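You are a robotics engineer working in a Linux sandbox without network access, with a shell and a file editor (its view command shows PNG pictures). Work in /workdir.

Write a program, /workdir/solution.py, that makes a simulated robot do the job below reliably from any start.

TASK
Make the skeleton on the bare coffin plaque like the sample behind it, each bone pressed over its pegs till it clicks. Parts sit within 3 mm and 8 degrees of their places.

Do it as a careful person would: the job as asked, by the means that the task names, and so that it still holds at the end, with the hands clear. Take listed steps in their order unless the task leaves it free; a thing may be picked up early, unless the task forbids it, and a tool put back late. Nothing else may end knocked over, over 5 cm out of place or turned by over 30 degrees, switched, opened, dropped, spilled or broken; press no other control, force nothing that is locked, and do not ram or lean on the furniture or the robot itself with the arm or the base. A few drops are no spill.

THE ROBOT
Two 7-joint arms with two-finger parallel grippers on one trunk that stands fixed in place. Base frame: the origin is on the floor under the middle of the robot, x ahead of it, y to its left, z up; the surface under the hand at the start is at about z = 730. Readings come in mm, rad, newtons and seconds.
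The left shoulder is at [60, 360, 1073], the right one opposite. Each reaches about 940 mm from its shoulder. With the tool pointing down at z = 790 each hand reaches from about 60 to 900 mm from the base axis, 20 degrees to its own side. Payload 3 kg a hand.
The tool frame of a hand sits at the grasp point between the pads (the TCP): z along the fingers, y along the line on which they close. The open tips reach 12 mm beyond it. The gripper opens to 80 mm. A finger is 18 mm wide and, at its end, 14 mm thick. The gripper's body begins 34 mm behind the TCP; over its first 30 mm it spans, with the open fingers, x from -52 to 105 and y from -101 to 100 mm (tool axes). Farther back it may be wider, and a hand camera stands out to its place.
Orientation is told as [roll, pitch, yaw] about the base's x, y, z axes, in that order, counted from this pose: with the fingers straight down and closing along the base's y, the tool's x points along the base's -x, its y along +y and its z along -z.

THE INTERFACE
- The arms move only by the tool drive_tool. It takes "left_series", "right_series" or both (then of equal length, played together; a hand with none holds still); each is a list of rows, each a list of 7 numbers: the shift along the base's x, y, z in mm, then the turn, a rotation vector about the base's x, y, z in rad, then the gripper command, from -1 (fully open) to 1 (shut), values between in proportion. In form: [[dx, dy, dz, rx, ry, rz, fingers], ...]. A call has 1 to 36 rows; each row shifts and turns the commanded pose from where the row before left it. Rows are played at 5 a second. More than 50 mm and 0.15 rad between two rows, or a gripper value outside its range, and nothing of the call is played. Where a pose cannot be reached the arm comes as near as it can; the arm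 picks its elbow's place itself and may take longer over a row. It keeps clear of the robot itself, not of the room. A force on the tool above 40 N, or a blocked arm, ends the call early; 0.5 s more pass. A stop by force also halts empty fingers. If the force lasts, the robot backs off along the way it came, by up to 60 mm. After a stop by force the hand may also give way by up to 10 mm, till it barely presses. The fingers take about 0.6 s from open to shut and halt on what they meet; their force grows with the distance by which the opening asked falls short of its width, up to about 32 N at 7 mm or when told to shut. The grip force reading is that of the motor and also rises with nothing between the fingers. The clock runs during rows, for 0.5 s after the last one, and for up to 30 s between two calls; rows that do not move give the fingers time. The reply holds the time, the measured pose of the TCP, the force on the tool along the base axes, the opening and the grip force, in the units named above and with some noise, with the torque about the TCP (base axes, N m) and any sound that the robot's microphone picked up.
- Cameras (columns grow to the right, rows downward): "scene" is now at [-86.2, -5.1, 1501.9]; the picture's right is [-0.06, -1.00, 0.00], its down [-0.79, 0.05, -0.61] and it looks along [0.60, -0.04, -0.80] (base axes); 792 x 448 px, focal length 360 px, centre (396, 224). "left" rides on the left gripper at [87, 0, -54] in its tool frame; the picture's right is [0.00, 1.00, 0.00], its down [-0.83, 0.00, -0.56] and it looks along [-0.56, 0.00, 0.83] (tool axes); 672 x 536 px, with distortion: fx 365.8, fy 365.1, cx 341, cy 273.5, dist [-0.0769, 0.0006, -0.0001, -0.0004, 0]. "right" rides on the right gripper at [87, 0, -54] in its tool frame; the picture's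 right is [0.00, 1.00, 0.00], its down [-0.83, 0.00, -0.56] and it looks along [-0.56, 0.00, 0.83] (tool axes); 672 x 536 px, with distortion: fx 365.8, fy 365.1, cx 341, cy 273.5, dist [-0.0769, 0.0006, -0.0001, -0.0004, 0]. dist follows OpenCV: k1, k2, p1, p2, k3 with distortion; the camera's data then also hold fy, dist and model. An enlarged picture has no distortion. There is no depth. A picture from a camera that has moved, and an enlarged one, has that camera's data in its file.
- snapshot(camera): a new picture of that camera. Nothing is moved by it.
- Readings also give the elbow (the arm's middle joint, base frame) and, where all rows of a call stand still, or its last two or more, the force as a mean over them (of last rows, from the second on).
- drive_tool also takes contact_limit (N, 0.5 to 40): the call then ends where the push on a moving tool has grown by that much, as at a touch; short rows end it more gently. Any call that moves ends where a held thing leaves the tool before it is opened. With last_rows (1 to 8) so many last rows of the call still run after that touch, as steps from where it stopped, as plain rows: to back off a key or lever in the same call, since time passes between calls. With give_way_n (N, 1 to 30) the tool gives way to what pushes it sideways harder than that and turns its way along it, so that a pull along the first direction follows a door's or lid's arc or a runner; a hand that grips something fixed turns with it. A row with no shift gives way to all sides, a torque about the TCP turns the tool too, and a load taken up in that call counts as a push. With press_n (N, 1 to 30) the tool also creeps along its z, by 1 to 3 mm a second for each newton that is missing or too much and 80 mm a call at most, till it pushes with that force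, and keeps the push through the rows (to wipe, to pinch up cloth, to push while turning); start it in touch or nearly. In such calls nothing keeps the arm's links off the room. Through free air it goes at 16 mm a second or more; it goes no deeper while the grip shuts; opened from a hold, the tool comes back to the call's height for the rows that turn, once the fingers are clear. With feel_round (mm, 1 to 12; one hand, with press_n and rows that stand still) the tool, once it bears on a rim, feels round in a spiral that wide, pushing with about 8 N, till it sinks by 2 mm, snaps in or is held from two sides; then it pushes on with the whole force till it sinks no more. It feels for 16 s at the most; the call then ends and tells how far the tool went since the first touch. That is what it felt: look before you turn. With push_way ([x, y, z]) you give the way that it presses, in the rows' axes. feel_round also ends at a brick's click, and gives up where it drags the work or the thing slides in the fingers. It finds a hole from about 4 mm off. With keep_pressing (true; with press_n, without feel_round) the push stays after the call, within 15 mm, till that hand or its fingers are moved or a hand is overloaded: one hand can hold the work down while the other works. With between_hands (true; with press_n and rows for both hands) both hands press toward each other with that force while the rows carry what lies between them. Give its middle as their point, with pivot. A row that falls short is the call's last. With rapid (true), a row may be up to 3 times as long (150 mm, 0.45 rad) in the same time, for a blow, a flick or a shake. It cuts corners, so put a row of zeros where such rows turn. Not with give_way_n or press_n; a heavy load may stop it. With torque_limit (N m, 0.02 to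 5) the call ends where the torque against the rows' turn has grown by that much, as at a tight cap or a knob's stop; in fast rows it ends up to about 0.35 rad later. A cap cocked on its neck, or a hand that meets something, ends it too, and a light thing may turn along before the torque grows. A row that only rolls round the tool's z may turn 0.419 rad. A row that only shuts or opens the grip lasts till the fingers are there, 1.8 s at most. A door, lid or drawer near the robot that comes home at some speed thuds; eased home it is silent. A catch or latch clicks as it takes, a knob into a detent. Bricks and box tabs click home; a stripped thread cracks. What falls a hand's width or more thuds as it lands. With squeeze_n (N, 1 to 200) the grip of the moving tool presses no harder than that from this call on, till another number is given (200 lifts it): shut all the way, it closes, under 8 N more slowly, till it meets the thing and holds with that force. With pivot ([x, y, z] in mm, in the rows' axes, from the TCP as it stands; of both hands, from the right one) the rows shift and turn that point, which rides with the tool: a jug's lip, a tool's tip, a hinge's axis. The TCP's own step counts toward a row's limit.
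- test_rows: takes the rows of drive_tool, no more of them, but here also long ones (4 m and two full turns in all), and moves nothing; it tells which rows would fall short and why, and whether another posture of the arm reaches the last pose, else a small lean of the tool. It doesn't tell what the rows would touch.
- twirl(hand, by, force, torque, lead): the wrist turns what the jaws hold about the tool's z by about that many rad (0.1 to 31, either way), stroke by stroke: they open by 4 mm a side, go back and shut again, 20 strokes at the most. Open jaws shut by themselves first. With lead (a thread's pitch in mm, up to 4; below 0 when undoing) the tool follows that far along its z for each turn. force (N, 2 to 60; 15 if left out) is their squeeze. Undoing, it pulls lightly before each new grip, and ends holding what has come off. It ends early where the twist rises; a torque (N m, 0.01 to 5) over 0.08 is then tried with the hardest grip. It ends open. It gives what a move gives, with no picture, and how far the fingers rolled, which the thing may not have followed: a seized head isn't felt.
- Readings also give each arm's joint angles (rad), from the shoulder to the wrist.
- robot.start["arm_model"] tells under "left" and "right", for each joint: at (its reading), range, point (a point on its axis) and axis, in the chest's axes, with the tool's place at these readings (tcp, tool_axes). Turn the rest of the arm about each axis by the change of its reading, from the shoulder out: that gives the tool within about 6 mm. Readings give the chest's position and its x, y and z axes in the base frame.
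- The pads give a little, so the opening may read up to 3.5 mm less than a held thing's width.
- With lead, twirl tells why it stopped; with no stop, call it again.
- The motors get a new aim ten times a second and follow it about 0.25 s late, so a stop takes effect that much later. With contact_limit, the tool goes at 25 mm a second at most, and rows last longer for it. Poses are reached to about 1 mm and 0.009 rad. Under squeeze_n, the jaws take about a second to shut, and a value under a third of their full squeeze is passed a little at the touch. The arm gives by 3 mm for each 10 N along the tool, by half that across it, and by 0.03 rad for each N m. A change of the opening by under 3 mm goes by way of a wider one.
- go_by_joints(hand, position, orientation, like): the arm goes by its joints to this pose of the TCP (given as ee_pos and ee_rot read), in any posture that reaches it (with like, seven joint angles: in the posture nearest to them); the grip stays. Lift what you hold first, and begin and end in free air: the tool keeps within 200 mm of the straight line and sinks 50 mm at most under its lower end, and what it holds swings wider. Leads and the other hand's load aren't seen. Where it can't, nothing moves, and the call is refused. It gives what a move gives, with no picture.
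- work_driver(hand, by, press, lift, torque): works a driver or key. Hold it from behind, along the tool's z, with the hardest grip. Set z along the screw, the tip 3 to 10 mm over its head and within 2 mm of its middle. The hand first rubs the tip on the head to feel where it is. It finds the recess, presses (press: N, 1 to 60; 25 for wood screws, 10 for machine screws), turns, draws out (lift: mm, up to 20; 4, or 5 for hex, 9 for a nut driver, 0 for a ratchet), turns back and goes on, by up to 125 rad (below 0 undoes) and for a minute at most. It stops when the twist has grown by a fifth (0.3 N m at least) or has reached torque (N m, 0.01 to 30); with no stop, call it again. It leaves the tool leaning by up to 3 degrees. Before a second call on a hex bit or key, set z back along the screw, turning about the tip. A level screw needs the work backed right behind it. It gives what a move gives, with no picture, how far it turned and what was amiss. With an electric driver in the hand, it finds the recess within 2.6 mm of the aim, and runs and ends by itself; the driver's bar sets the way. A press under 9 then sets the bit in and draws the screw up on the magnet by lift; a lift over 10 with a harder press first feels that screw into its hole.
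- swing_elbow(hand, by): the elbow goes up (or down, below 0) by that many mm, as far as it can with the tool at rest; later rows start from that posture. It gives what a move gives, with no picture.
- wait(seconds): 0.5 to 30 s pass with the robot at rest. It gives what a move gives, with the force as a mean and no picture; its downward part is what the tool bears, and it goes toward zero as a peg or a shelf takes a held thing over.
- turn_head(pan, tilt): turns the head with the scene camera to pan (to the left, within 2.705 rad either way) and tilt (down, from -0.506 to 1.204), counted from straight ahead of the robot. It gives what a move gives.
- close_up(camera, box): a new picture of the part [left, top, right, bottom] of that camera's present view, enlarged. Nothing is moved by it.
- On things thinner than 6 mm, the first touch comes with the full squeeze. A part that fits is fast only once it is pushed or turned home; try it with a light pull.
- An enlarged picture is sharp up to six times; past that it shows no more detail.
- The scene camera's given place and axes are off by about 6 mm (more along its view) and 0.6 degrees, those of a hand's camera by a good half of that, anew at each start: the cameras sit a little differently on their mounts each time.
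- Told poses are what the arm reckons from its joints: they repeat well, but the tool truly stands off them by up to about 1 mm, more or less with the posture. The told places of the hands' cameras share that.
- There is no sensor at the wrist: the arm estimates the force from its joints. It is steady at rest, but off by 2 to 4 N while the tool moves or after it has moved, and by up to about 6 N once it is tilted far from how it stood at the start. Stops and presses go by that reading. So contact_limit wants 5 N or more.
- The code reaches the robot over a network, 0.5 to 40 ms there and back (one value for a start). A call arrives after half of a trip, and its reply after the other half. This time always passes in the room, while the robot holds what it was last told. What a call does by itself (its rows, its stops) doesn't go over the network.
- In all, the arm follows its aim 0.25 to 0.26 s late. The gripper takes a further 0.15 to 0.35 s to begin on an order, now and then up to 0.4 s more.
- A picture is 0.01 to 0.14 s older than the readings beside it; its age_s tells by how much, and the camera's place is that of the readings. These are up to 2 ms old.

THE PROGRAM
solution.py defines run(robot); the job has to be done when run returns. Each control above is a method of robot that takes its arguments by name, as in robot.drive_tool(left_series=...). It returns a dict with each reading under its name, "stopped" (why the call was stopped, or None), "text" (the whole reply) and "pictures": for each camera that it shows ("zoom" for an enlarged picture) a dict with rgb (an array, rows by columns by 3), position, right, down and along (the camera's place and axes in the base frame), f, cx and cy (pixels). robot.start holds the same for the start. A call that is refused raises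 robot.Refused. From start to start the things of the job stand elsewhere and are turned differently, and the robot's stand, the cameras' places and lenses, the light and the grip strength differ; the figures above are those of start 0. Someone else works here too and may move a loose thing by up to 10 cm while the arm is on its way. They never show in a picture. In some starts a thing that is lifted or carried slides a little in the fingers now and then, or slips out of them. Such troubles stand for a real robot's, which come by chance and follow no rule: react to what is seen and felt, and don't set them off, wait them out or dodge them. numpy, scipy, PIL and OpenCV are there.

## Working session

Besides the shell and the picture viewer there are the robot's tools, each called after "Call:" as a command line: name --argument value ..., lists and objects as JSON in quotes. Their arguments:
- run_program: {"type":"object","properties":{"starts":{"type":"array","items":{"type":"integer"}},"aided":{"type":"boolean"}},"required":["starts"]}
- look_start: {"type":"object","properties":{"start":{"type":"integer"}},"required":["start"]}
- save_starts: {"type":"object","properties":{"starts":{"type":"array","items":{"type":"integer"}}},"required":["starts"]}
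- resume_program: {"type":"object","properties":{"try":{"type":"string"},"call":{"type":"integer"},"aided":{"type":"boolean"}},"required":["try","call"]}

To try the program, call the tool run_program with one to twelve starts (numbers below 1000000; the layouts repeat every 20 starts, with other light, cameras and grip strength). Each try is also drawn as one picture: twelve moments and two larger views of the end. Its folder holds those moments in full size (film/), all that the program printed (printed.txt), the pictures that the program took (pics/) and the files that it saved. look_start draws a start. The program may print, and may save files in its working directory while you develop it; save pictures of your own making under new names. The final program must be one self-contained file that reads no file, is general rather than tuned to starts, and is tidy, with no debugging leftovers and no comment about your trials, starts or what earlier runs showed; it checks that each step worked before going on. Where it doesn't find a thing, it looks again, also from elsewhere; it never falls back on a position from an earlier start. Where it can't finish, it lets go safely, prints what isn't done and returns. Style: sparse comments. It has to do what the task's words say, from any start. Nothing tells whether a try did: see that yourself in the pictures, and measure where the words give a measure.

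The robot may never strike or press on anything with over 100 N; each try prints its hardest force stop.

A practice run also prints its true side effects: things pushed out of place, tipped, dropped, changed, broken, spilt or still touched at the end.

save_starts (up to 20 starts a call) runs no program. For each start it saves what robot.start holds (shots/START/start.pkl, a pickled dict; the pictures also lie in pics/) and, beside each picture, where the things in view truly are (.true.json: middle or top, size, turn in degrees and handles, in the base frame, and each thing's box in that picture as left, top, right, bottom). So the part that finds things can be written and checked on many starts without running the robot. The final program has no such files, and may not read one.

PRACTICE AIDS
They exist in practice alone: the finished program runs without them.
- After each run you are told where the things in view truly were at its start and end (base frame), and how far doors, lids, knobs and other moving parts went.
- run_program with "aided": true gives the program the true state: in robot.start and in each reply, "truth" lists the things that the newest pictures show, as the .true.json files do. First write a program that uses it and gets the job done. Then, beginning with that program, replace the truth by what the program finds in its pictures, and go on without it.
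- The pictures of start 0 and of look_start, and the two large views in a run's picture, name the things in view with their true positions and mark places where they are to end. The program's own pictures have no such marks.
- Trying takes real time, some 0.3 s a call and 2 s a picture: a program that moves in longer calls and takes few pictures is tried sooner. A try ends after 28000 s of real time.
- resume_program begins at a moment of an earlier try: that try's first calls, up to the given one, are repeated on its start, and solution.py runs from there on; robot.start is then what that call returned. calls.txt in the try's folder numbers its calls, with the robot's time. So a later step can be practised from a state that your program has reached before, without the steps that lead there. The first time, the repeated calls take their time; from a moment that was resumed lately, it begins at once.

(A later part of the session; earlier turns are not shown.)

```bash
cd /workdir; ls; ls dev; wc -l dev/p*.py; cat dev/build.sh; cat dev/p1.py
```

```text
dev
pics
runs
shots
solution.py
start0
ba.pkl
ba.py
base.py
brief.py
build.sh
dbg.py
e1.py
e2.py
e3.py
e4.py
e5.py
ed.py
kit.py
mkres.py
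p1.py
p2.py
p3.py
rect.pkl
resid.py
shapes.py
show.py
sol.py
t1.py
t2.py
t3.py
x1.py
x2.py
  417 dev/p1.py
  221 dev/p2.py
  507 dev/p3.py
 1145 total
cd /workdir
if [ "$1" = final ]; then cat dev/p1.py dev/p2.py dev/p3.py > solution.py; else cat dev/p1.py dev/p2.py dev/p3.py dev/dbg.py $1 > solution.py; fi
cat dev/p1.py dev/p2.py dev/p3.py > dev/sol.py; python3 -c "import ast;ast.parse(open('solution.py').read())"
"""Builds the skeleton on the coffin plaque, guided by the two hand cameras.

Lengths are in mm. A bone's frame lies on its underside midway between its holes, the plaque's in
the middle of its face; x points to the head. The hand's frame sits at the TCP, with z up the hand,
y along the closing line and the camera on the -x side.
"""
import re
from collections import namedtuple
from itertools import product

import cv2
import numpy as np
from scipy.ndimage import gaussian_filter1d, map_coordinates, maximum_filter
from scipy.optimize import least_squares
from scipy.spatial.transform import Rotation

DEG = np.pi / 180
UP = np.array([0.0, 0.0, 1.0])
TABLE = 730.0
BOARD, PLATE, PEG, THICK = 9.0, 8.0, 8.0, 11.0
HOLE_RADIUS, PEG_TOP_RADIUS = 2.85, 1.8
BORDER = [(-157.5, 50.2), (83.7, 77.5), (157.2, 38.5)]
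BORDER_WIDTH = 2.3
SAMPLE_RISE = 60 * DEG
TIP_GAP = 3.2
CARRY = 32.0
HOVER = 60.0


# ---------------------------------------------------------------- geometry

def frame(position=(0, 0, 0), yaw=0.0, pitch=0.0, roll=0.0):
    pose = np.eye(4)
    pose[:3, :3] = Rotation.from_euler('xyz', [roll, pitch, yaw]).as_matrix()
    pose[:3, 3] = position
    return pose


def twist(six):
    pose = np.eye(4)
    pose[:3, :3] = Rotation.from_rotvec(six[3:]).as_matrix()
    pose[:3, 3] = six[:3]
    return pose


def untwist(pose):
    return np.r_[pose[:3, 3], Rotation.from_matrix(pose[:3, :3]).as_rotvec()]


def inverse(pose):
    return np.linalg.inv(pose)


def apply(pose, points):
    return np.asarray(points, float) @ pose[:3, :3].T + pose[:3, 3]


def shifted(pose, x=0.0, y=0.0, z=0.0):
    moved = pose.copy()
    moved[..., :3, 3] += (x, y, z)
    return moved


def heading(pose):
    return np.arctan2(pose[1, 0], pose[0, 0])


def tilt(pose):
    return np.arccos(np.clip(pose[2, 2], -1, 1))


def apart(a, b):
    return np.linalg.norm(a[:2, 3] - b[:2, 3])


def unit(vector):
    return vector / (np.linalg.norm(vector, axis=-1, keepdims=True) + 1e-12)


def dot(a, b):
    return (a * b).sum(-1)


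def wrap(angle):
    return (angle + np.pi) % (2 * np.pi) - np.pi


def at_height(points, z):
    points = np.asarray(points, float)
    return np.concatenate([points[..., :2], np.full(points.shape[:-1] + (1,), float(z))], -1)


def lattice(*axes):
    return np.stack(np.meshgrid(*axes, indexing='ij'), -1).astype(float)


def circle(count):
    turn = np.arange(count) * 2 * np.pi / count
    return np.c_[np.cos(turn), np.sin(turn)]


def disc(radius):
    return cv2.getStructuringElement(cv2.MORPH_ELLIPSE, (2 * int(radius) + 1,) * 2)


# ---------------------------------------------------------------- the kit

def flat_edges(points, normals, channel='tone'):
    normals = at_height(normals, 0)
    return points, np.cross(UP, normals), normals, channel


class Kind:
    """A kind of bone. Shapes are given for y >= 0 and mirrored. A grip is (x, turn in degrees,
    width); those in seat_grips leave room for the fingers on the plaque."""
    SCALE, HALF = 10, 450

    def __init__(self, name, hole, body, marks=(), eye=0.0, seat_grips=(), other_grips=(), reversible=False):
        self.name, self.reversible = name, reversible
        self.holes = np.array([hole, np.negative(hole)], float)
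        self.spot = eye or HOLE_RADIUS
        self.seat_grips, self.grips = list(seat_grips), list(seat_grips) + list(other_grips)
        self.mask = (cv2.GaussianBlur(self.draw(body).astype(np.float32), (0, 0), 5) > .5).astype(np.uint8)
        self.rim, self.rim_normals = self.trace(self.mask, 10)
        spots = [('oval', x, y, self.spot, self.spot) for x, y in self.holes]
        self.marks, outward = self.trace(self.draw(spots + list(marks)), 7)
        self.mark_normals = -outward
        self.corners = np.vstack([self.rim, at_height(self.rim, THICK)])
        self.middle = (self.corners.min(0) + self.corners.max(0)) / 2

    def draw(self, shapes):
        image = np.zeros((2 * self.HALF + 1,) * 2, np.uint8)
        for shape, *size in shapes:
            if shape == 'bar':
                points = [(size[0], 0), (size[0], size[2]), (size[1], size[2]), (size[1], 0)]
            elif shape == 'oval':
                points = circle(90) * size[2:] + size[:2]
            else:
                points = size[1:] if shape == 'line' else size
            pixels = np.round((np.array(points)[:, ::-1] * self.SCALE + self.HALF) * 16).astype(np.int32)
            if shape == 'line':
                cv2.polylines(image, [pixels], False, 1, round(size[0] * self.SCALE), shift=4)
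            else:
                cv2.fillPoly(image, [pixels], 1, shift=4)
        return image | image[:, ::-1]

    def trace(self, mask, step):
        contours = cv2.findContours(mask, cv2.RETR_EXTERNAL, cv2.CHAIN_APPROX_NONE)[0]
        cells = np.vstack([c[::step, 0, ::-1] for c in contours])
        slopes = np.gradient(cv2.GaussianBlur(mask.astype(np.float32), (0, 0), 3))
        normals = -np.stack([s[cells[:, 0], cells[:, 1]] for s in slopes], 1)
        normals /= np.linalg.norm(normals, axis=1, keepdims=True) + 1e-9
        return at_height((cells - self.HALF) / self.SCALE, 0), at_height(normals, 0)

    def contains(self, points, margin=0.0):
        cells = np.clip(np.round(points[..., :2] * self.SCALE + self.HALF).astype(int), 0, 2 * self.HALF)
        return (self.mask[cells[..., 0], cells[..., 1]] > 0) & (np.abs(points[..., 2] - THICK / 2) < THICK / 2 + margin)

    def edges(self, eye):
        """The edges seen from eye: points, tangents, the way to the darker side, and the colour channel."""
        facing = dot(eye - self.rim, self.rim_normals) > 0
        slope = unit(eye - self.middle)[2]
        parts = []
        for z, cap, in_view in ((THICK - 0.4, UP, eye[2] > THICK), (0.3, -UP, eye[2] < 0)):
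            normals = self.rim_normals[facing != in_view]
            parts.append((at_height(self.rim[facing != in_view], z), np.cross(UP, normals), normals + cap))
        turning = (facing != np.roll(facing, 1)) & (abs(slope) < 0.7)
        for z in np.arange(1.5, THICK - 1):
            parts.append((at_height(self.rim[turning], z), np.tile(UP, (turning.sum(), 1)), self.rim_normals[turning]))
        points, tangents, outward = map(np.vstack, zip(*parts))
        rays = (points + 0.5 * outward)[:, None] + unit(eye - points)[:, None] * np.geomspace(2, 40, 7)[:, None]
        seen = ~self.contains(rays, -0.5).any(1)
        groups = [(points[seen], tangents[seen], outward[seen], 'tone')]
        if slope > 0.3:
            groups.append(flat_edges(at_height(self.marks, THICK), self.mark_normals))
        elif slope < -0.3:
            groups += [flat_edges(at_height(hole + HOLE_RADIUS * circle(24), 0), -circle(24)) for hole in self.holes]
        return groups


def limb(name, hole, half_width, knob, marks=()):
    x, y, radius = knob
    body = [('bar', -x, x, half_width), ('oval', x, y, radius, radius), ('oval', -x, y, radius, radius)]
    return Kind(name, (hole, 0), body, marks, seat_grips=[(0, 0, 2 * half_width)],
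                other_grips=[(0, 90, 2 * (x + radius))], reversible=True)


SKULL = Kind('skull', (0, 9), [('oval', 3, 0, 18, 21), ('bar', -26.8, -10, 11.9)],
             [('poly', (-6.5, 0), (-13, 3), (-13, 0)), ('line', .9, (-21, 0), (-21, 9.6)),
              ('line', .9, (-17.4, 2), (-24.6, 2)), ('line', .9, (-17.4, 6), (-24.6, 6))],
             eye=6.6, seat_grips=[(3, 0, 42), (3, 18, 41.5), (3, -18, 41.5)], other_grips=[(-3, 90, 47.8)])
RIBS = Kind('rib cage', (19, 0),
            [('poly', (27, 0), (27, 6), (23.7, 9), (24.8, 20), (17.6, 27), (-1.8, 28), (-19.7, 20),
              (-17.3, 7), (-26.9, 7), (-26.9, 0))],
            [('line', 2.8, (16, 5), (15.5, 13), (12, 22)), ('line', 2.8, (8, 5), (7.5, 14), (4, 24)),
             ('line', 2.8, (0, 5), (-.5, 14), (-4, 23)), ('line', 2.8, (-8, 5), (-8.5, 12), (-12, 19))],
            seat_grips=[(1, 0, 56)], other_grips=[(0, 90, 54)])
HIP = Kind('hip bone', (0, 13), [('oval', 1.8, 12.7, 11.8, 13.1), ('oval', -4.2, 0, 10, 16)], [('oval', -6.2, 0, 3.6, 2.7)],
           eye=5.4, seat_grips=[(2, 0, 51.8)], other_grips=[(0, 90, 27.5)])
UPPER_ARM = limb('upper arm bone', 14.6, 5.2, (15.6, 3.5, 5.8))
THIGH = limb('thigh bone', 24.2, 6.1, (25, 4.1, 6.8))
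SHIN = limb('shin bone', 18.8, 6.5, (19.7, 3.6, 6.1), [('oval', 0, 0, 11.1, 1.45)])
FOREARM = Kind('forearm bone', (16, 0),
               [('bar', -17, 17, 6.1), ('oval', 17, 3.4, 5.8, 5.8), ('oval', -17, 3.4, 5.8, 5.8),
                ('oval', -29.5, 0, 12.2, 11)],
               [('oval', 0, 0, 9.1, 1.45), ('line', 1.2, (-28.7, 0), (-40, 0)), ('line', 1.2, (-28.7, 5), (-38, 5.7))],
               seat_grips=[(0, 0, 12.2)], other_grips=[(-9.5, 90, 64.5)])
FOOT = Kind('foot bone', (5.5, 0), [('poly', (11.9, 0), (11.9, 7), (1.5, 7), (-10.5, 12), (-18.6, 11), (-18.6, 0))],
            [('line', 1.2, (-12.9, 2.1), (-17, 2.3)), ('line', 1.2, (-12.9, 6.2), (-17, 6.6))],
            seat_grips=[(10.5, 0, 14)], other_grips=[(-3.4, 90, 30.5)])
KINDS = [SKULL, RIBS, HIP, UPPER_ARM, THIGH, SHIN, FOREARM, FOOT]


class Seat:
    def __init__(self, kind, x, y=0.0):
        self.kind, self.pose = kind, frame((x, y, 0))
        self.name = ('left ' if y > 0 else 'right ' if y < 0 else '') + kind.name


# In the order of work: wide bones before their neighbours, and feet before shins, for the fingers' sake.
SEATS = [Seat(RIBS, 71.7), Seat(SKULL, 129.7), Seat(HIP, 27.7)] + [
    Seat(kind, x, side * y) for side in (-1, 1) for kind, x, y in
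    [(THIGH, -22.5, 19), (FOOT, -124.4, 19), (SHIN, -83.4, 19), (UPPER_ARM, 72.6, 56), (FOREARM, 24.5, 56)]]
CORNERS = at_height(BORDER + [(x, -y) for x, y in BORDER[::-1]], 0)


class Plaque:
    """The plaque's edges: its orange border, the bare pegs' tops and the bones on the filled seats."""

    def __init__(self, filled=(), covered=None):
        self.filled, self.covered = list(filled), covered

    def edges(self, eye):
        points, normals = [], []
        for a, b in zip(CORNERS, np.roll(CORNERS, 1, 0)):
            along, length = unit(b - a), np.linalg.norm(b - a)
            for normal in np.cross(along, [[0, 0, 1], [0, 0, -1]]):
                line = a + np.arange(4, length - 3, 3)[:, None] * along + normal * BORDER_WIDTH / 2
                points.append(line)
                normals.append(np.tile(normal, (len(line), 1)))
        groups = [flat_edges(np.vstack(points), np.vstack(normals), 'orange')]
        ring = at_height(circle(12), 0)
        for seat in SEATS:
            place = seat.pose[:3, 3]
            if seat in self.filled:
                groups += [(p[::3] + place, t[::3], n[::3], c) for p, t, n, c in seat.kind.edges(eye - place)]
            elif seat is not self.covered:
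                tops = at_height(seat.kind.holes, PEG) + place
                groups += [flat_edges(top + ring * PEG_TOP_RADIUS, ring) for top in tops]
        return groups


# ---------------------------------------------------------------- seeing

class Picture:
    """An undistorted picture of a hand camera, with the hand's pose and opening."""

    def __init__(self, data, arm):
        self.rgb = cv2.GaussianBlur(data['rgb'].astype(np.float32), (0, 0), 0.7)
        self.f, self.centre = data['f'], np.array([data['cx'], data['cy']])
        self.told = np.eye(4)
        self.told[:3, :3] = Rotation.from_matrix(np.c_[data['right'], data['down'], data['along']]).as_matrix()
        self.told[:3, 3] = data['position']
        self.camera = self.told @ arm.mount
        self.hand, self.gap = arm.pose, arm.gap
        red, blue = self.rgb[..., 0], self.rgb[..., 2]
        self.channels = {'tone': 2 * np.log(red + 12) - np.log(blue + 12),
                         'orange': 1.5 * (red - blue) / (red + blue + 40)}

    @property
    def eye(self):
        return self.camera[:3, 3]

    def project(self, points):
        local = apply(inverse(self.camera), points)
        return local[..., :2] / np.maximum(local[..., 2:], 1e-3) * self.f + self.centre

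    def shows(self, points):
        """Which points are inside the picture and not behind a finger."""
        pixels = self.project(points)
        seen = ((pixels > 4) & (pixels < np.array(self.rgb.shape[1::-1]) - 5)).all(-1)
        for side, (low, high, inner, outer) in product((1, -1), [(-12.5, 9, -.3, 15), (9, 45, 4, 27)]):
            box = lattice([-10.5, 10.5], side * (self.gap / 2 + np.array([inner, outer])), [low, high]).reshape(-1, 3)
            hull = cv2.convexHull(self.project(apply(self.hand, box)).astype(np.float32))[:, 0]
            behind = np.ones(seen.shape, bool)
            for a, step in zip(hull, np.roll(hull, -1, 0) - hull):
                behind &= step[0] * (pixels[..., 1] - a[1]) > step[1] * (pixels[..., 0] - a[0])
            seen &= ~behind
        return seen

    def warp(self, image, points):
        return cv2.remap(image, np.clip(self.project(points), -9, 9999).astype(np.float32), None,
                         cv2.INTER_LINEAR, borderMode=cv2.BORDER_REPLICATE)

    def find_edges(self, model, pose, reach):
        """For each visible edge point of the model: how the six pose changes move it along its
        normal, how far off the picture shows it, how clear that edge is, and the size of a pixel."""
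        eye = apply(inverse(pose), self.eye)
        groups = model.edges(eye)
        points, tangents, outward = (np.vstack([g[i] for g in groups]) for i in range(3))
        channel = np.repeat([g[3] for g in groups], [len(g[0]) for g in groups])
        seen = self.shows(apply(pose, points))
        points, channel, sight = points[seen], channel[seen], points[seen] - eye
        normals = unit(np.cross(tangents[seen], sight))
        normals *= np.sign(dot(normals, outward[seen]))[:, None]
        pixel = np.linalg.norm(sight, axis=1) / self.f
        step = np.maximum(reach, 2.5 * pixel) / 15
        offsets = np.arange(-17, 18) * step[:, None]
        pixels = self.project(apply(pose, points[:, None] + offsets[..., None] * normals[:, None]))
        profile = np.zeros(offsets.shape)
        for name, image in self.channels.items():
            chosen = pixels[channel == name]
            profile[channel == name] = map_coordinates(image, [chosen[..., 1], chosen[..., 0]], order=1, mode='nearest')
        fall = -gaussian_filter1d(profile, 1.2, order=1, mode='nearest')
        peaks = (fall[:, 2:-2] > fall[:, 1:-3]) & (fall[:, 2:-2] >= fall[:, 3:-1])
        best = (fall[:, 2:-2] * peaks * (1 - .5 * np.abs(np.linspace(-1, 1, 31)))).argmax(1) + 2
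        before, top, after = (fall[np.arange(len(fall)), best + i] for i in (-1, 0, 1))
        off = (best - 17 + np.clip((after - before) / (2 * (2 * top - before - after) + 1e-9), -.5, .5)) * step
        clarity = np.clip(top * np.maximum(pixel / step, 3) / 0.05 - 0.3, 0, 1) * peaks.any(1)
        return np.c_[normals, np.cross(points, normals)], off, clarity, pixel


class Fit:
    """A model's pose fitted to pictures. spread is the trust in the guess, in mm and degrees, in
    the model's frame; score is the share of its visible edges that the pictures bear out."""

    def __init__(self, pictures, model, guess, spread, reach=3.0):
        prior = np.diag(1 / (np.array(spread) * [1, 1, 1, DEG, DEG, DEG]) ** 2)
        self.pose, self.score, self.count = guess, 0.0, 0
        for search in (reach, reach, reach / 2, 1.2, 0.8, 0.8):
            slopes, off, clarity, pixel = map(np.concatenate, zip(*[
                picture.find_edges(model, self.pose, search) for picture in pictures]))
            self.count = len(off)
            if self.count < 25:
                self.score = 0.0
                return
            noise = np.hypot(0.12, 0.35 * pixel)
            drift, change = untwist(inverse(guess) @ self.pose), np.zeros(6)
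            for tolerance in np.geomspace(search / 1.5, search / 5, 5):
                miss = (off - slopes @ change) / np.maximum(tolerance, noise)
                weight = clarity / (1 + miss ** 2) ** 2 / noise ** 2 / 4
                information = slopes.T @ (slopes * weight[:, None]) + prior
                change = np.linalg.solve(information, slopes.T @ (weight * off) - prior @ drift)
            self.pose = self.pose @ twist(change)
            self.score = np.mean(clarity * (np.abs(off - slopes @ change) < 2.4 * noise))


def match_border(picture, plane, half, turns):
    """The best match of the plaque's border within half (x, y) of a plane's origin: score and pose."""
    xs, ys = (np.arange(-h - 180, h + 181, 3.0) for h in half)
    points = apply(plane, at_height(lattice(xs, ys), 0))
    lines = cv2.morphologyEx(picture.channels['orange'], cv2.MORPH_TOPHAT, disc(7))
    lines = cv2.dilate(np.clip(lines / 0.4 - 0.3, 0, 1), disc(1))
    flat = cv2.GaussianBlur(picture.warp(lines, points) * picture.shows(points), (0, 0), 1.2)
    best = (-1.0, plane)
    for turn in turns:
        template = np.zeros((121, 121), np.float32)
        corners = apply(frame(yaw=turn), CORNERS)[:, 1::-1] / 3 + 60
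        cv2.polylines(template, [np.round(corners).astype(np.int32)], True, 1.0)
        _, score, _, (j, i) = cv2.minMaxLoc(cv2.matchTemplate(flat, template / template.sum(), cv2.TM_CCORR))
        if score > best[0]:
            best = (score, plane @ frame((xs[i + 60], ys[j + 60], 0), turn))
    return best


def fit_mount(views, plaque, slack):
    """The camera's mounting error and the plaque's pose that suit the views best, and the miss that is left.
    A view is the camera's told pose, points of the plaque, and where it saw them. slack: doubt of the height."""
    def misses(x):
        parts = []
        for told, points, seen in views:
            model = apply(inverse(told @ twist(x[:6])) @ frame(x[6:9], x[9]), points)
            parts.append((model * seen[:, 2:] / model[:, 2:] - seen).ravel() / np.sqrt(len(points)))
        return np.concatenate(parts)

    x = least_squares(lambda x: np.r_[misses(x) / 0.25, x[:3] / 5, x[3:6] / 0.006, (x[8] - plaque[2, 3]) / slack],
                      np.r_[np.zeros(6), plaque[:3, 3], heading(plaque)]).x
    return twist(x[:6]), frame(x[6:9], x[9]), np.linalg.norm(misses(x)) / np.sqrt(len(views))


def detect_bones(picture, kinds, middle, half, level):
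    """Bones lying at about this level within half of middle, as (kind, fit), the surest first.
    Each dark spot is tried as a hole of each kind, at every turn."""
    axis = np.arange(-half - 50, half + 50, 0.5)
    points = at_height(lattice(axis + middle[0], axis + middle[1]), level + THICK)
    tone, seen = picture.warp(picture.channels['tone'], points), picture.shows(points)
    slopes = np.stack(np.gradient(cv2.GaussianBlur(tone, (0, 0), 1.4)), -1)
    slopes *= (seen / (np.linalg.norm(slopes, axis=-1) + 0.015))[..., None]
    radius = np.linalg.norm(lattice(*[np.arange(-9, 9.5, 0.5)] * 2), axis=-1)
    turns = circle(90)
    spins = np.stack([turns, turns[:, ::-1] * [-1, 1]], 1)
    guesses = []
    for kind in kinds:
        core, ring = radius < kind.spot - 0.3, np.abs(radius - kind.spot - 1.2) < 0.8
        darkness = cv2.filter2D(tone, -1, ring / ring.sum() - core / core.sum()) * seen
        spots = np.argwhere((darkness == maximum_filter(darkness, 11)) & (darkness > 0.15))
        spots = spots[((spots > 100) & (spots < len(axis) - 100)).all(1)]
        spots = spots[np.argsort(-darkness[spots[:, 0], spots[:, 1]])[:70]]
        outline = np.vstack([kind.rim[::2], kind.marks[::3]])[:, :2]
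        normals = np.vstack([kind.rim_normals[::2], kind.mark_normals[::3]])[:, :2] @ spins
        for hole in kind.holes:
            offsets = np.round((outline - hole) @ spins * 2).astype(int)
            for spot in spots:
                cells = np.clip(offsets + spot, 0, len(axis) - 1)
                agreement = -(slopes[cells[..., 0], cells[..., 1]] * normals).sum(-1).mean(1)
                best = agreement.argmax()
                if agreement[best] > 0.33:
                    place = points[spot[0], spot[1], :2] - hole @ spins[best]
                    guesses.append((agreement[best], kind, frame((*place, level), best * 4 * DEG)))
    found = []
    for _, kind, guess in sorted(guesses, key=lambda g: -g[0])[:60]:
        if all(apart(guess, fit.pose) > 20 or (fit.score < 0.8 and other is not kind) for other, fit in found):
            fit = Fit([picture], kind, guess, (5, 5, 6, 2, 2, 5), 2.0)
            if fit.score > 0.55 and fit.count > 0.6 * (len(kind.rim) + len(kind.marks)):
                found.append((kind, fit))
    found.sort(key=lambda item: -item[1].score)
    return [item for i, item in enumerate(found) if all(apart(item[1].pose, f.pose) > 20 for _, f in found[:i])]
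```

```bash
cd /workdir; cat dev/p2.py; cat dev/dbg.py; cat dev/mkres.py; cat dev/ed.py; cat dev/show.py; cat dev/brief.py
```

```text
# ---------------------------------------------------------------- the room

def hand_points(gap):
    """Points on the hand that could touch something; the body's are given some room."""
    fingers = [lattice(np.linspace(-9, 9, 5), side * (gap / 2 + np.array([0, 5, 10, 15])), [-12]) for side in (1, -1)]
    fingers += [lattice([-9, 9], side * (gap / 2 + np.array([0, 7, 15])), [-6, 0, 8]) for side in (1, -1)]
    body = [lattice([-36, 0, 36], np.linspace(-108, 108, 13), [32]),
            lattice([-38, 38], np.linspace(-108, 108, 7), [65, 100]),
            lattice([54], [-25, 0, 25], [48, 90]),
            lattice([-118, -97, -76], [-20, 0, 20], [48, 90])]
    wrist = [at_height(circle(12) * radius, z) for radius, z in ((90, 115), (90, 160), (70, 210), (65, 270))]
    return np.vstack([part.reshape(-1, 3) for part in fingers + body + wrist])


class Ground:
    """A height map of the work place, 1 mm a cell. Until it is surveyed, all of it counts as high."""
    ORIGIN, SIZE = np.array([0, -900]), (1400, 1800)

    def __init__(self):
        self.level = TABLE + BOARD
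        self.fixed = np.full(self.SIZE, self.level + 110, np.float32)
        self.mat = np.zeros(self.SIZE, np.uint8)
        self.heights = self.fixed
        self.sample = None

    def cells(self, points):
        cells = np.clip(np.round(points[..., :2] - self.ORIGIN).astype(int), 0, np.array(self.SIZE) - 1)
        return cells[..., 0], cells[..., 1]

    def paint(self, image, points, value):
        cv2.fillPoly(image, [np.stack(self.cells(points)[::-1], 1).astype(np.int32)], float(value))

    def add_sample(self, place):
        """place: on the mat under the middle of the leaning sample."""
        self.sample = place
        for x in range(-112, 92, 2):
            height = np.clip((x + 105) * np.tan(SAMPLE_RISE), 40, 300)
            self.paint(self.fixed, apply(place, [(x, -95, 0), (x, 95, 0), (95, 95, 0), (95, -95, 0)]), self.level + height)

    def survey(self, pictures, plaque, bones):
        """Finds the mat, and bounds the things around it: a point is free if in some picture
        nothing but plain mat or table lies behind it."""
        step = 5
        grid = lattice(*[np.arange(0, n, step) + o + step // 2 for n, o in zip(self.SIZE, self.ORIGIN)])
        rises = np.arange(0, 160, 10)
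        free = np.zeros((len(rises),) + grid.shape[:2], bool)
        mat = np.zeros(grid.shape[:2], bool)
        beside = apply(plaque, at_height(lattice(np.arange(-150, 151, 10), [-130, -110, 110, 130]), -PLATE))
        for picture in pictures:
            logs = np.log(cv2.GaussianBlur(picture.rgb, (0, 0), 1.2) + 12)
            blueness = logs[..., 2] - logs[..., 0]
            known = picture.shows(beside)
            blue = np.median(picture.warp(blueness, beside)[known]) if known.any() else 0.2
            rough = np.hypot(*np.gradient(logs, axis=(0, 1))).max(-1) > 0.02
            _, labels, stats, _ = cv2.connectedComponentsWithStats((~rough & (blueness > blue - 0.65)).astype(np.uint8))
            plain = (labels > 0) & (stats[labels, cv2.CC_STAT_AREA] > 4000)
            points = at_height(grid, self.level)
            mat |= (picture.warp(np.float32(plain & (blueness > blue - 0.13)), points) > 0.5) & picture.shows(points)
            for i, rise in enumerate(rises):
                points = at_height(grid, self.level + rise)
                free[i] |= (picture.warp(np.float32(plain), points) > 0.9) & picture.shows(points)
        top = np.where(free.any(0), rises[free.argmax(0)], 300).astype(np.float32)
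        top = cv2.dilate(np.where(top > 0, top, -BOARD), disc(1))
        self.fixed = np.kron(self.level + top, np.ones((step, step))).astype(np.float32)
        for bone in bones:
            around = apply(bone.pose, at_height(circle(24) * 62, 0))
            self.paint(self.fixed, around, self.level - BOARD)
        mat = cv2.morphologyEx(mat.astype(np.uint8), cv2.MORPH_OPEN, disc(3)) > 0
        mat &= np.linalg.norm(grid - plaque[:2, 3], axis=-1) < 600
        middle, size, turn = cv2.minAreaRect(np.vstack([grid[mat], beside.reshape(-1, 3)[:, :2]]).astype(np.float32))
        self.paint(self.mat, cv2.boxPoints((middle, size, turn)), 1)
        self.paint(self.fixed, cv2.boxPoints((middle, np.add(size, 60), turn)), self.level)
        self.fixed[:self.mat.any(1).argmax() + 10] = self.level
        self.add_sample(self.sample)

    def furnish(self, plaque, filled, bones):
        self.heights = self.fixed.copy()
        face = plaque[2, 3]
        self.paint(self.heights, apply(plaque, CORNERS * [1.03, 1.07, 1]), face)
        for seat in SEATS:
            if seat in filled:
                self.paint(self.heights, apply(plaque @ seat.pose, seat.kind.rim), face + THICK)
            else:
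                for hole in seat.kind.holes:
                    self.paint(self.heights, apply(plaque @ seat.pose, at_height(hole + circle(8) * 3, 0)), face + PEG)
        for bone in bones:
            rim = apply(bone.pose, bone.kind.rim + 2 * bone.kind.rim_normals)
            self.paint(self.heights, rim, rim[:, 2].max() + THICK)

    def overlap(self, poses, points):
        """How deep the lowest of the hand's points lies in the map, for each pose."""
        world = points @ np.swapaxes(poses[..., :3, :3], -1, -2) + poses[..., None, :3, 3]
        return np.maximum((self.heights[self.cells(world)] - world[..., 2]).max(-1), 0)

    def free_spots(self):
        flat = (self.mat > 0) & (self.heights < self.level + 1)
        room = cv2.distanceTransform(flat.astype(np.uint8), cv2.DIST_L2, 5)
        return np.argwhere(room[::30, ::30] > 50) * 30 + self.ORIGIN


# ---------------------------------------------------------------- the arms

NEVER = 1000.0


def interpolate(a, b, stride, extra_turns=0):
    """The poses after a, up to b, one for each row."""
    start, end = (Rotation.from_matrix(p[:3, :3]).as_euler('xyz') for p in (a, b))
    turn = wrap(end - start) + [0, 0, 2 * np.pi * extra_turns]
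    shift = b[:3, 3] - a[:3, 3]
    count = int(max(np.linalg.norm(shift) / stride, np.linalg.norm(turn) / 0.125)) + 1
    return [frame(a[:3, 3] + t * shift, *(start + t * turn)[::-1]) for t in np.arange(1, count + 1) / count]


class Link:
    """Passes calls on to the robot, and counts the bones that were heard to click home and stay so."""

    def __init__(self, robot):
        self.robot, self.clicks = robot, 0

    def call(self, control, **arguments):
        reply = getattr(self.robot, control)(**arguments)
        for line in reply['text'].split('\n'):
            if line.startswith('heard'):
                self.clicks += len(re.findall(r'\b(?:snap|click)', line)) - len(re.findall(r'\bpop', line))
        return reply


class Arm:
    def __init__(self, link, name):
        robot, self.link, self.name = link.robot, link, name
        self.side = 1 if name == 'left' else -1
        self.shoulder = np.add(robot.start['chest position'], robot.start['arm_model'][name]['point'][0])
        self.rest = frame((self.shoulder[0] + 350, self.shoulder[1] + 120 * self.side, TABLE + 260))
        self.mount = np.eye(4)
        self.opening = 80.0
        self.read(robot.start)

    def read(self, reply):
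        self.pose = frame(reply[self.name + '_ee_pos'], *reply[self.name + '_ee_rot'][::-1])
        self.gap = reply[self.name + '_finger_gap']
        self.force = np.array(reply[self.name + '_force'])

    def posture(self, poses):
        """For an elbow-up arm: a cost that grows toward its limits, and the last joint's angle."""
        along = -poses[..., :3, 2]
        flange = poses[..., :3, 3] - 207 * along - self.shoulder
        forearm = flange
        for _ in range(6):
            offset = unit(forearm - dot(forearm, along)[..., None] * along)
            wrist = flange - 88 * offset
            span, outward = np.linalg.norm(wrist, axis=-1), unit(wrist * [1, 1, 0])
            fold = np.arccos(np.clip((span ** 2 + 392.8 ** 2 - 326.6 ** 2) / (2 * 392.8 * span), -1, 1))
            slope = (np.arcsin(wrist[..., 2] / span) - fold - 0.21)[..., None]
            forearm = np.cos(slope) * outward + np.sin(slope) * [0, 0, 1]
        bend = np.arccos(np.clip(dot(forearm, along), -1, 1))
        roll = np.arccos(np.clip(dot(np.cross(offset, along), np.cross([0, 0, 1], outward)), -1, 1))
        last = wrap(self.side * np.arctan2(-dot(offset, poses[..., :3, 1]), dot(offset, poses[..., :3, 0])) + 0.79)
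        cost = sum(np.maximum(excess, 0) ** 2 for excess in (
            (span - 675) / 20, (340 - span) / 40, (0.45 - bend) / 0.15, (roll - 1.0) / 0.25, (np.abs(last) - 2.3) / 0.15))
        return cost + NEVER * ((span > 715) | (span < 200) | (np.abs(last) > 2.68) | (roll > 1.9)), last

    def rows(self, path, start):
        grip = float(np.clip(1 - self.opening / 40, -1, 1))
        return [(b[:3, 3] - a[:3, 3]).tolist() + Rotation.from_matrix(b[:3, :3] @ a[:3, :3].T).as_rotvec().tolist()
                + [grip] for a, b in zip([start] + path, path)]

    def can_follow(self, path):
        rows = self.rows(path[::-(len(path) // 36 + 1)][::-1], self.pose)
        try:
            return 'fall short' not in self.link.call('test_rows', **{self.name + '_series': rows})['text']
        except self.link.robot.Refused:
            return False

    def follow(self, path, still=1, **options):
        """Drives through the poses; tells whether the arm got through without a stop."""
        rows = self.rows(path + [path[-1]] * still, self.pose)
        for i in range(0, len(rows), 36):
            reply = self.link.call('drive_tool', **{self.name + '_series': rows[i:i + 36]}, **options)
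            self.read(reply)
            if reply['stopped']:
                return False
        return True

    def move(self, goal, stride=30, still=1, **options):
        return self.follow(interpolate(self.pose, goal, stride), still, **options)

    def rise(self, by):
        return self.move(shifted(self.pose, z=by), 15)

    def set_fingers(self, opening):
        self.opening = min(opening, 80)
        self.follow([self.pose], 3)

    def picture(self, zoom=1.0, row=268):
        half_width, half_height = 336 / zoom, 268 / zoom
        row = np.clip(row, half_height, 536 - half_height)
        box = [round(v) for v in (336 - half_width, row - half_height, 336 + half_width, row + half_height)]
        return Picture(self.link.call('close_up', camera=self.name, box=box)['pictures']['zoom'], self)

    def bearing(self, point):
        return np.arctan2(point[1] - self.shoulder[1], point[0] - self.shoulder[0])


def viewpoint(target, distance, yaw, lean):
    """The hand's pose whose camera looks at target from this distance."""
    return frame(target, yaw, lean) @ frame(np.array([-0.562, 0, 0.827]) * distance + [87, 0, -54])


def tips_at(point, yaw, lean):
    """The hand's pose whose fingers have their lowest edge at point."""
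    return frame(point, yaw, lean) @ frame((-9 * np.sign(lean), 0, 12))


def hold_pose(grip, flip, lean):
    """The hand's pose in a bone's frame, with the lowest edge of the fingers just off the ground."""
    x, turn, _ = grip
    rise = 12 * np.cos(lean) + 9 * abs(np.sin(lean)) + TIP_GAP
    return frame((x, 0, 0), turn * DEG + flip * np.pi) @ frame((5.5 * np.sin(lean), 0, rise), pitch=lean)


# ======== debug hooks
import time as _t, pickle as _pk, traceback as _tb
np.set_printoptions(precision=2,suppress=True,linewidth=220)
_log=open('log.txt','w'); _S=dict(t=0,truth=[],n=0); _pics=[]
def _p(*a): print('%6.1f'%_S['t'],*a,file=_log,flush=True)
def _P6(T): x=untwist(T); x[3:]/=DEG; return x
def _wrap(cls,name,after):
    f=getattr(cls,name)
    def g(*a,**k):
        r=f(*a,**k); after(r,*a,**k); return r
    setattr(cls,name,g)
def _read(r,self,reply):
    _S['t']=reply['time']; _S['q']=reply[self.name+'_joint angles']
    if reply.get('truth'): _S['truth']=reply['truth']
    if reply['stopped'] and 'as was asked' not in reply['stopped']: _p('   !!',self.name,reply['stopped'][:110],self.pose[:3,3],self.force,self.gap)
def _call(reply,self,control,**k):
    _S['calls']=_S.get('calls',0)+1
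    if reply.get('truth'):
        _S['truth']=reply['truth']
    h=[l for l in reply['text'].split('\n') if l.startswith('heard')]
    if h: _p('   !!',control,h,'call',_S['calls'])
_wrap(Link,'call',_call)
_wrap(Arm,'read',_read)
def _pic(r,self,*a,**k):
    _pics.append(dict(told=r.told,mount=self.mount,hand=r.hand,gap=r.gap,f=r.f,centre=r.centre,t=_S['t'])); r.n=len(_pics)-1; _S['n']=r.n
_wrap(Arm,'picture',_pic)
_fi=Fit.__init__
def _fit(self,pictures,model,guess,spread,reach=3.0):
    _fi(self,pictures,model,guess,spread,reach); _S['fit']=self
    import inspect
    who=inspect.stack()[1].function
    if who in('detect_bones','note_bones','<listcomp>'): return
    _pics[pictures[0].n].setdefault('fits',[]).append((who,getattr(model,'name',None) or ([SEATS.index(s) for s in model.filled],model.covered and SEATS.index(model.covered)),guess,self.pose,self.score))
    _p('      fit',who,getattr(model,'name','plaque'),'#%d'%pictures[0].n,'%.2f'%self.score,self.count,_P6(inverse(guess)@self.pose))
Fit.__init__=_fit
_wrap(Job,'calibrate',lambda r,s,arm:_p('calib',arm.name,_P6(arm.mount),_P6(s.plaque)))
_wrap(Job,'find_sample',lambda r,s,arm:_p('sample',s.ground.sample[:2,3]-s.plaque[:2,3]))
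def _sv(r,s,f):
    _p('bones',[(b.kind.name[:4],np.round(b.pose[:3,3]).tolist()) for b in s.bones])
    s.ground.furnish(s.plaque,s.filled,s.bones); cv2.imwrite('ground.png',np.clip((s.ground.heights-720)*1.4,0,255).astype(np.uint8)[::-2,::-2])
_wrap(Job,'survey',_sv)
_wrap(Job,'plans',lambda r,s,b,seat,*a:_p('PLAN',seat.name,_P6(b.pose)[[0,1,2,5]],'%.1f'%r[0].cost,r[0].key,'seat' if r[0].to_seat else _P6(r[0].goal)[[0,1,5]]))
_wrap(Job,'travel',lambda r,s,arm,g:r or _p('  travel FAILED',arm.name,_P6(g),_P6(arm.pose)))
_wrap(Arm,'can_follow',lambda r,s,p:r or _p('  cannot follow',s.name,_P6(p[-1])))
for _n in ('sight','rehearse','view_held','track_plaque','sits'): _wrap(Job,_n,lambda r,*a,_n=_n,**k:r or _p('  ',_n,'FALSE'))
_wrap(Job,'pick',lambda r,s,plan,b:_p('  pick',r,'gap',plan.arm.gap,'of',plan.width))
_wrap(Job,'abort',lambda r,*a:_p('  ABORT'))
_wrap(Job,'scan',lambda r,s,arm,t,*a,**k:_p('  scan',arm.name,t,r is not None,len(s.bones)))
_wrap(Job,'press_on',lambda r,s,plan,seat:_p('  PRESSED',seat.name,r,s.link.clicks,len(s.filled)))
def _aim(r,s,plan,seat): _S['goal']=r
_wrap(Job,'aim',_aim)
def _mv(r,s,goal,stride=30,*a,**k):
    if stride<=2 and _S.get('goal') is not None: _p('     at',s.pose[:3,3]-_S['goal'][:3,3],_P6(inverse(_S['goal'])@s.pose)[3:],'F',s.force)
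_wrap(Arm,'move',_mv)
_wrap(Job,'touch',lambda r,s,arm,p,l:_p('  touch',arm.name,p,r))
_states={}
def _dump(s):
    _states[_S['calls']]=dict(mounts=[a.mount for a in s.arms],open=[a.opening for a in s.arms],plaque=s.plaque,bones=[(KINDS.index(b.kind),b.pose,b.score) for b in s.bones],
      filled=[SEATS.index(x) for x in s.filled],unclicked=[SEATS.index(x) for x in s.unclicked],clicks=s.link.clicks)
    _states['ground']=dict(level=s.ground.level,fixed=s.ground.fixed.astype(np.float16),mat=s.ground.mat,sample=s.ground.sample)
_lb=Job.loose_bone
def _loose(s,*a):
    _dump(s); _p('-- call',_S['calls']); return _lb(s,*a)
Job.loose_bone=_loose
_run=run
def run(robot):
    t=_t.time()
    try: _run(robot)
    finally:
        import zlib; _pk.dump(_pics,open('pics.pkl','wb')); open('states.z','wb').write(zlib.compress(_pk.dumps(_states))); _p('END real %.0f s'%(_t.time()-t))
"""mkres.py RUN CALL [extra.py] : solution.py that goes on from that call with the saved job state"""
import sys,pickle,zlib,base64,os
S=pickle.loads(zlib.decompress(open('/workdir/runs/%s/states.z'%sys.argv[1],'rb').read()))
c=int(sys.argv[2]); blob=base64.b64encode(zlib.compress(pickle.dumps((S[c],S['ground'])))).decode()
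open('/tmp/res.py','w').write('''
import base64,zlib
def restore(robot):
    s,g=_pk.loads(zlib.decompress(base64.b64decode("%s")))
    j=Job(robot); _S['calls']=0
    for a,m,o in zip(j.arms,s['mounts'],s['open']): a.mount,a.opening=m,o
    j.plaque=s['plaque']; j.bones=[Bone(KINDS[k],p,sc) for k,p,sc in s['bones']]
    j.filled=[SEATS[i] for i in s['filled']]; j.unclicked=[SEATS[i] for i in s['unclicked']]; j.link.clicks=s['clicks']
    j.ground.level,j.ground.fixed,j.ground.mat,j.ground.sample=g['level'],g['fixed'].astype(np.float32),g['mat'],g['sample']
    return j
def _run(robot):
    j=restore(robot); j.assemble(); j.finish()
'''%blob+(open(sys.argv[3]).read() if len(sys.argv)>3 else ''))
os.system('sh /workdir/dev/build.sh /tmp/res.py')
def sub(f,a,b):
    s=open(f).read(); assert s.count(a)==1,(f,a,s.count(a)); open(f,'w').write(s.replace(a,b))
def cut(f,a,b,new):
    s=open(f).read(); assert s.count(a)==1 and s.count(b)>=1,(f,a,b); i=s.index(a); j=s.index(b,i); open(f,'w').write(s[:i]+new+s[j:])
"""show.py RUN n1 n2 ... : pictures with the fitted edges -> /tmp/show.png"""
import sys,glob,pickle,numpy as np,cv2,json
sys.path.insert(0,'/workdir/dev')
from sol import *
def load(run):
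    d=glob.glob('/workdir/runs/%s*'%run)[0] if not run.startswith('/') else run
    d='/workdir/runs/'+run if glob.glob('/workdir/runs/'+run) else d
    return d,pickle.load(open(d+'/pics.pkl','rb')),sorted(glob.glob(d+'/pics/*_zoom.png'),key=lambda f:int(f.split('/')[-1].split('_')[0]))
class A: pass
def picture(P,F,n):
    p=P[n]; a=A(); a.mount,a.pose,a.gap=p['mount'],p['hand'],p['gap']
    rgb=cv2.imread(F[n])[...,::-1]; T=p['told']
    return Picture(dict(rgb=rgb,f=p['f'],cx=p['centre'][0],cy=p['centre'][1],right=T[:3,0],down=T[:3,1],along=T[:3,2],position=T[:3,3]),a)
def model(m):
    if isinstance(m,str): return [k for k in KINDS if k.name==m][0]
    return Plaque([SEATS[i] for i in m[0]],None if m[1] is None else SEATS[m[1]])
if __name__=='__main__':
    d,P,F=load(sys.argv[1]); out=[]
    for n in map(int,sys.argv[2:]):
        pic=picture(P,F,n); im=cv2.imread(F[n]); best={}
        for who,m,g,pose,sc in P[n].get('fits',[]):
            k=(who,str(m))
            if k not in best or sc>best[k][2]: best[k]=(m,pose,sc)
        for m,pose,sc in best.values():
            for pts,_,_,_ in model(m).edges(apply(inverse(pose),pic.eye)):
                w=apply(pose,pts); w=w[pic.shows(w)]
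                for u,v in pic.project(w): cv2.circle(im,(int(round(u*4)),int(round(v*4))),3,(0,0,255) if isinstance(m,str) else (0,255,0),-1,shift=2)
        cv2.putText(im,'#%d'%n,(5,22),0,.7,(0,255,255),2); out.append(cv2.resize(im,(672,536)))
    while len(out)%2 and len(out)>1: out.append(out[0]*0)
    im=np.vstack([np.hstack(out[i:i+2]) for i in range(0,len(out),2)])
    cv2.imwrite('/tmp/show.png',im)
"""brief.py RUN... : the notable lines of a log"""
import sys,re,glob,numpy as np
for pat in sys.argv[1:]:
  for d in sorted(glob.glob('/workdir/runs/%s*'%pat)):
    try: L=open(d+'/log.txt').read().split('\n')
    except Exception as e: print(d,e); continue
    print('==',d.split('/')[-1],open(d+'/printed.txt').read().strip()[-300:])
    last=''; out=[]
    for l in L:
        t=l[7:].strip(); keep=False
        if t.startswith('-- call'): last=t[3:]; continue
        if t.startswith('PLAN'):
            m=re.search(r'\] ([\d.]+) \(',t); keep=float(m.group(1))>4 or not t.endswith('seat'); l=l+' '+last
        elif t.startswith('fit'):
            m=re.search(r'fit (\w+) .*#\d+ ([\d.]+) (\d+) \[(.*)\]',t); v=np.array(m.group(4).split(),float); sc=float(m.group(2))
            if m.group(1)=='view_held': keep=sc<0.6 or np.abs(v[:3]).max()>2.5 or np.abs(v[3:]).max()>4
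            elif m.group(1)=='track_plaque': keep=sc<0.45 or np.abs(v[:2]).max()>2.5
            elif m.group(1)=='sight': keep=sc<0.65
        elif t.startswith('PRESSED'): keep=' False ' in t or t.split()[-1]!=t.split()[-2]
        elif t.startswith('pick'):
            w=t.split(); keep=w[1]!='True' or abs(float(w[3])-float(w[5])+.8)>1.5
        elif t.startswith('!!'): keep="['heard: snap']" not in t
        elif t.startswith('at '):
            v=np.array(re.findall(r'-?\d+\.?\d*',t),float); keep=v[8]>12 or 5.5<v[2]<8.6
        elif t.startswith('touch'): keep=float(l[:6])>100
        elif t.startswith('scan'): keep=float(l[:6])>110
        elif t.startswith('bones'): l=l[:7]+'bones %d'%t.count("('"); keep=t.count("('")!=13
        elif t.startswith(('calib','sample','sits')): keep=False
        else: keep=bool(t)
        if keep: out.append(re.sub(r' +',' ',l)[:150])
    if len(out)>40: out=out[:30]+['... %d more'%(len(out)-36)]+out[-6:]
    print('\n'.join(out))
```

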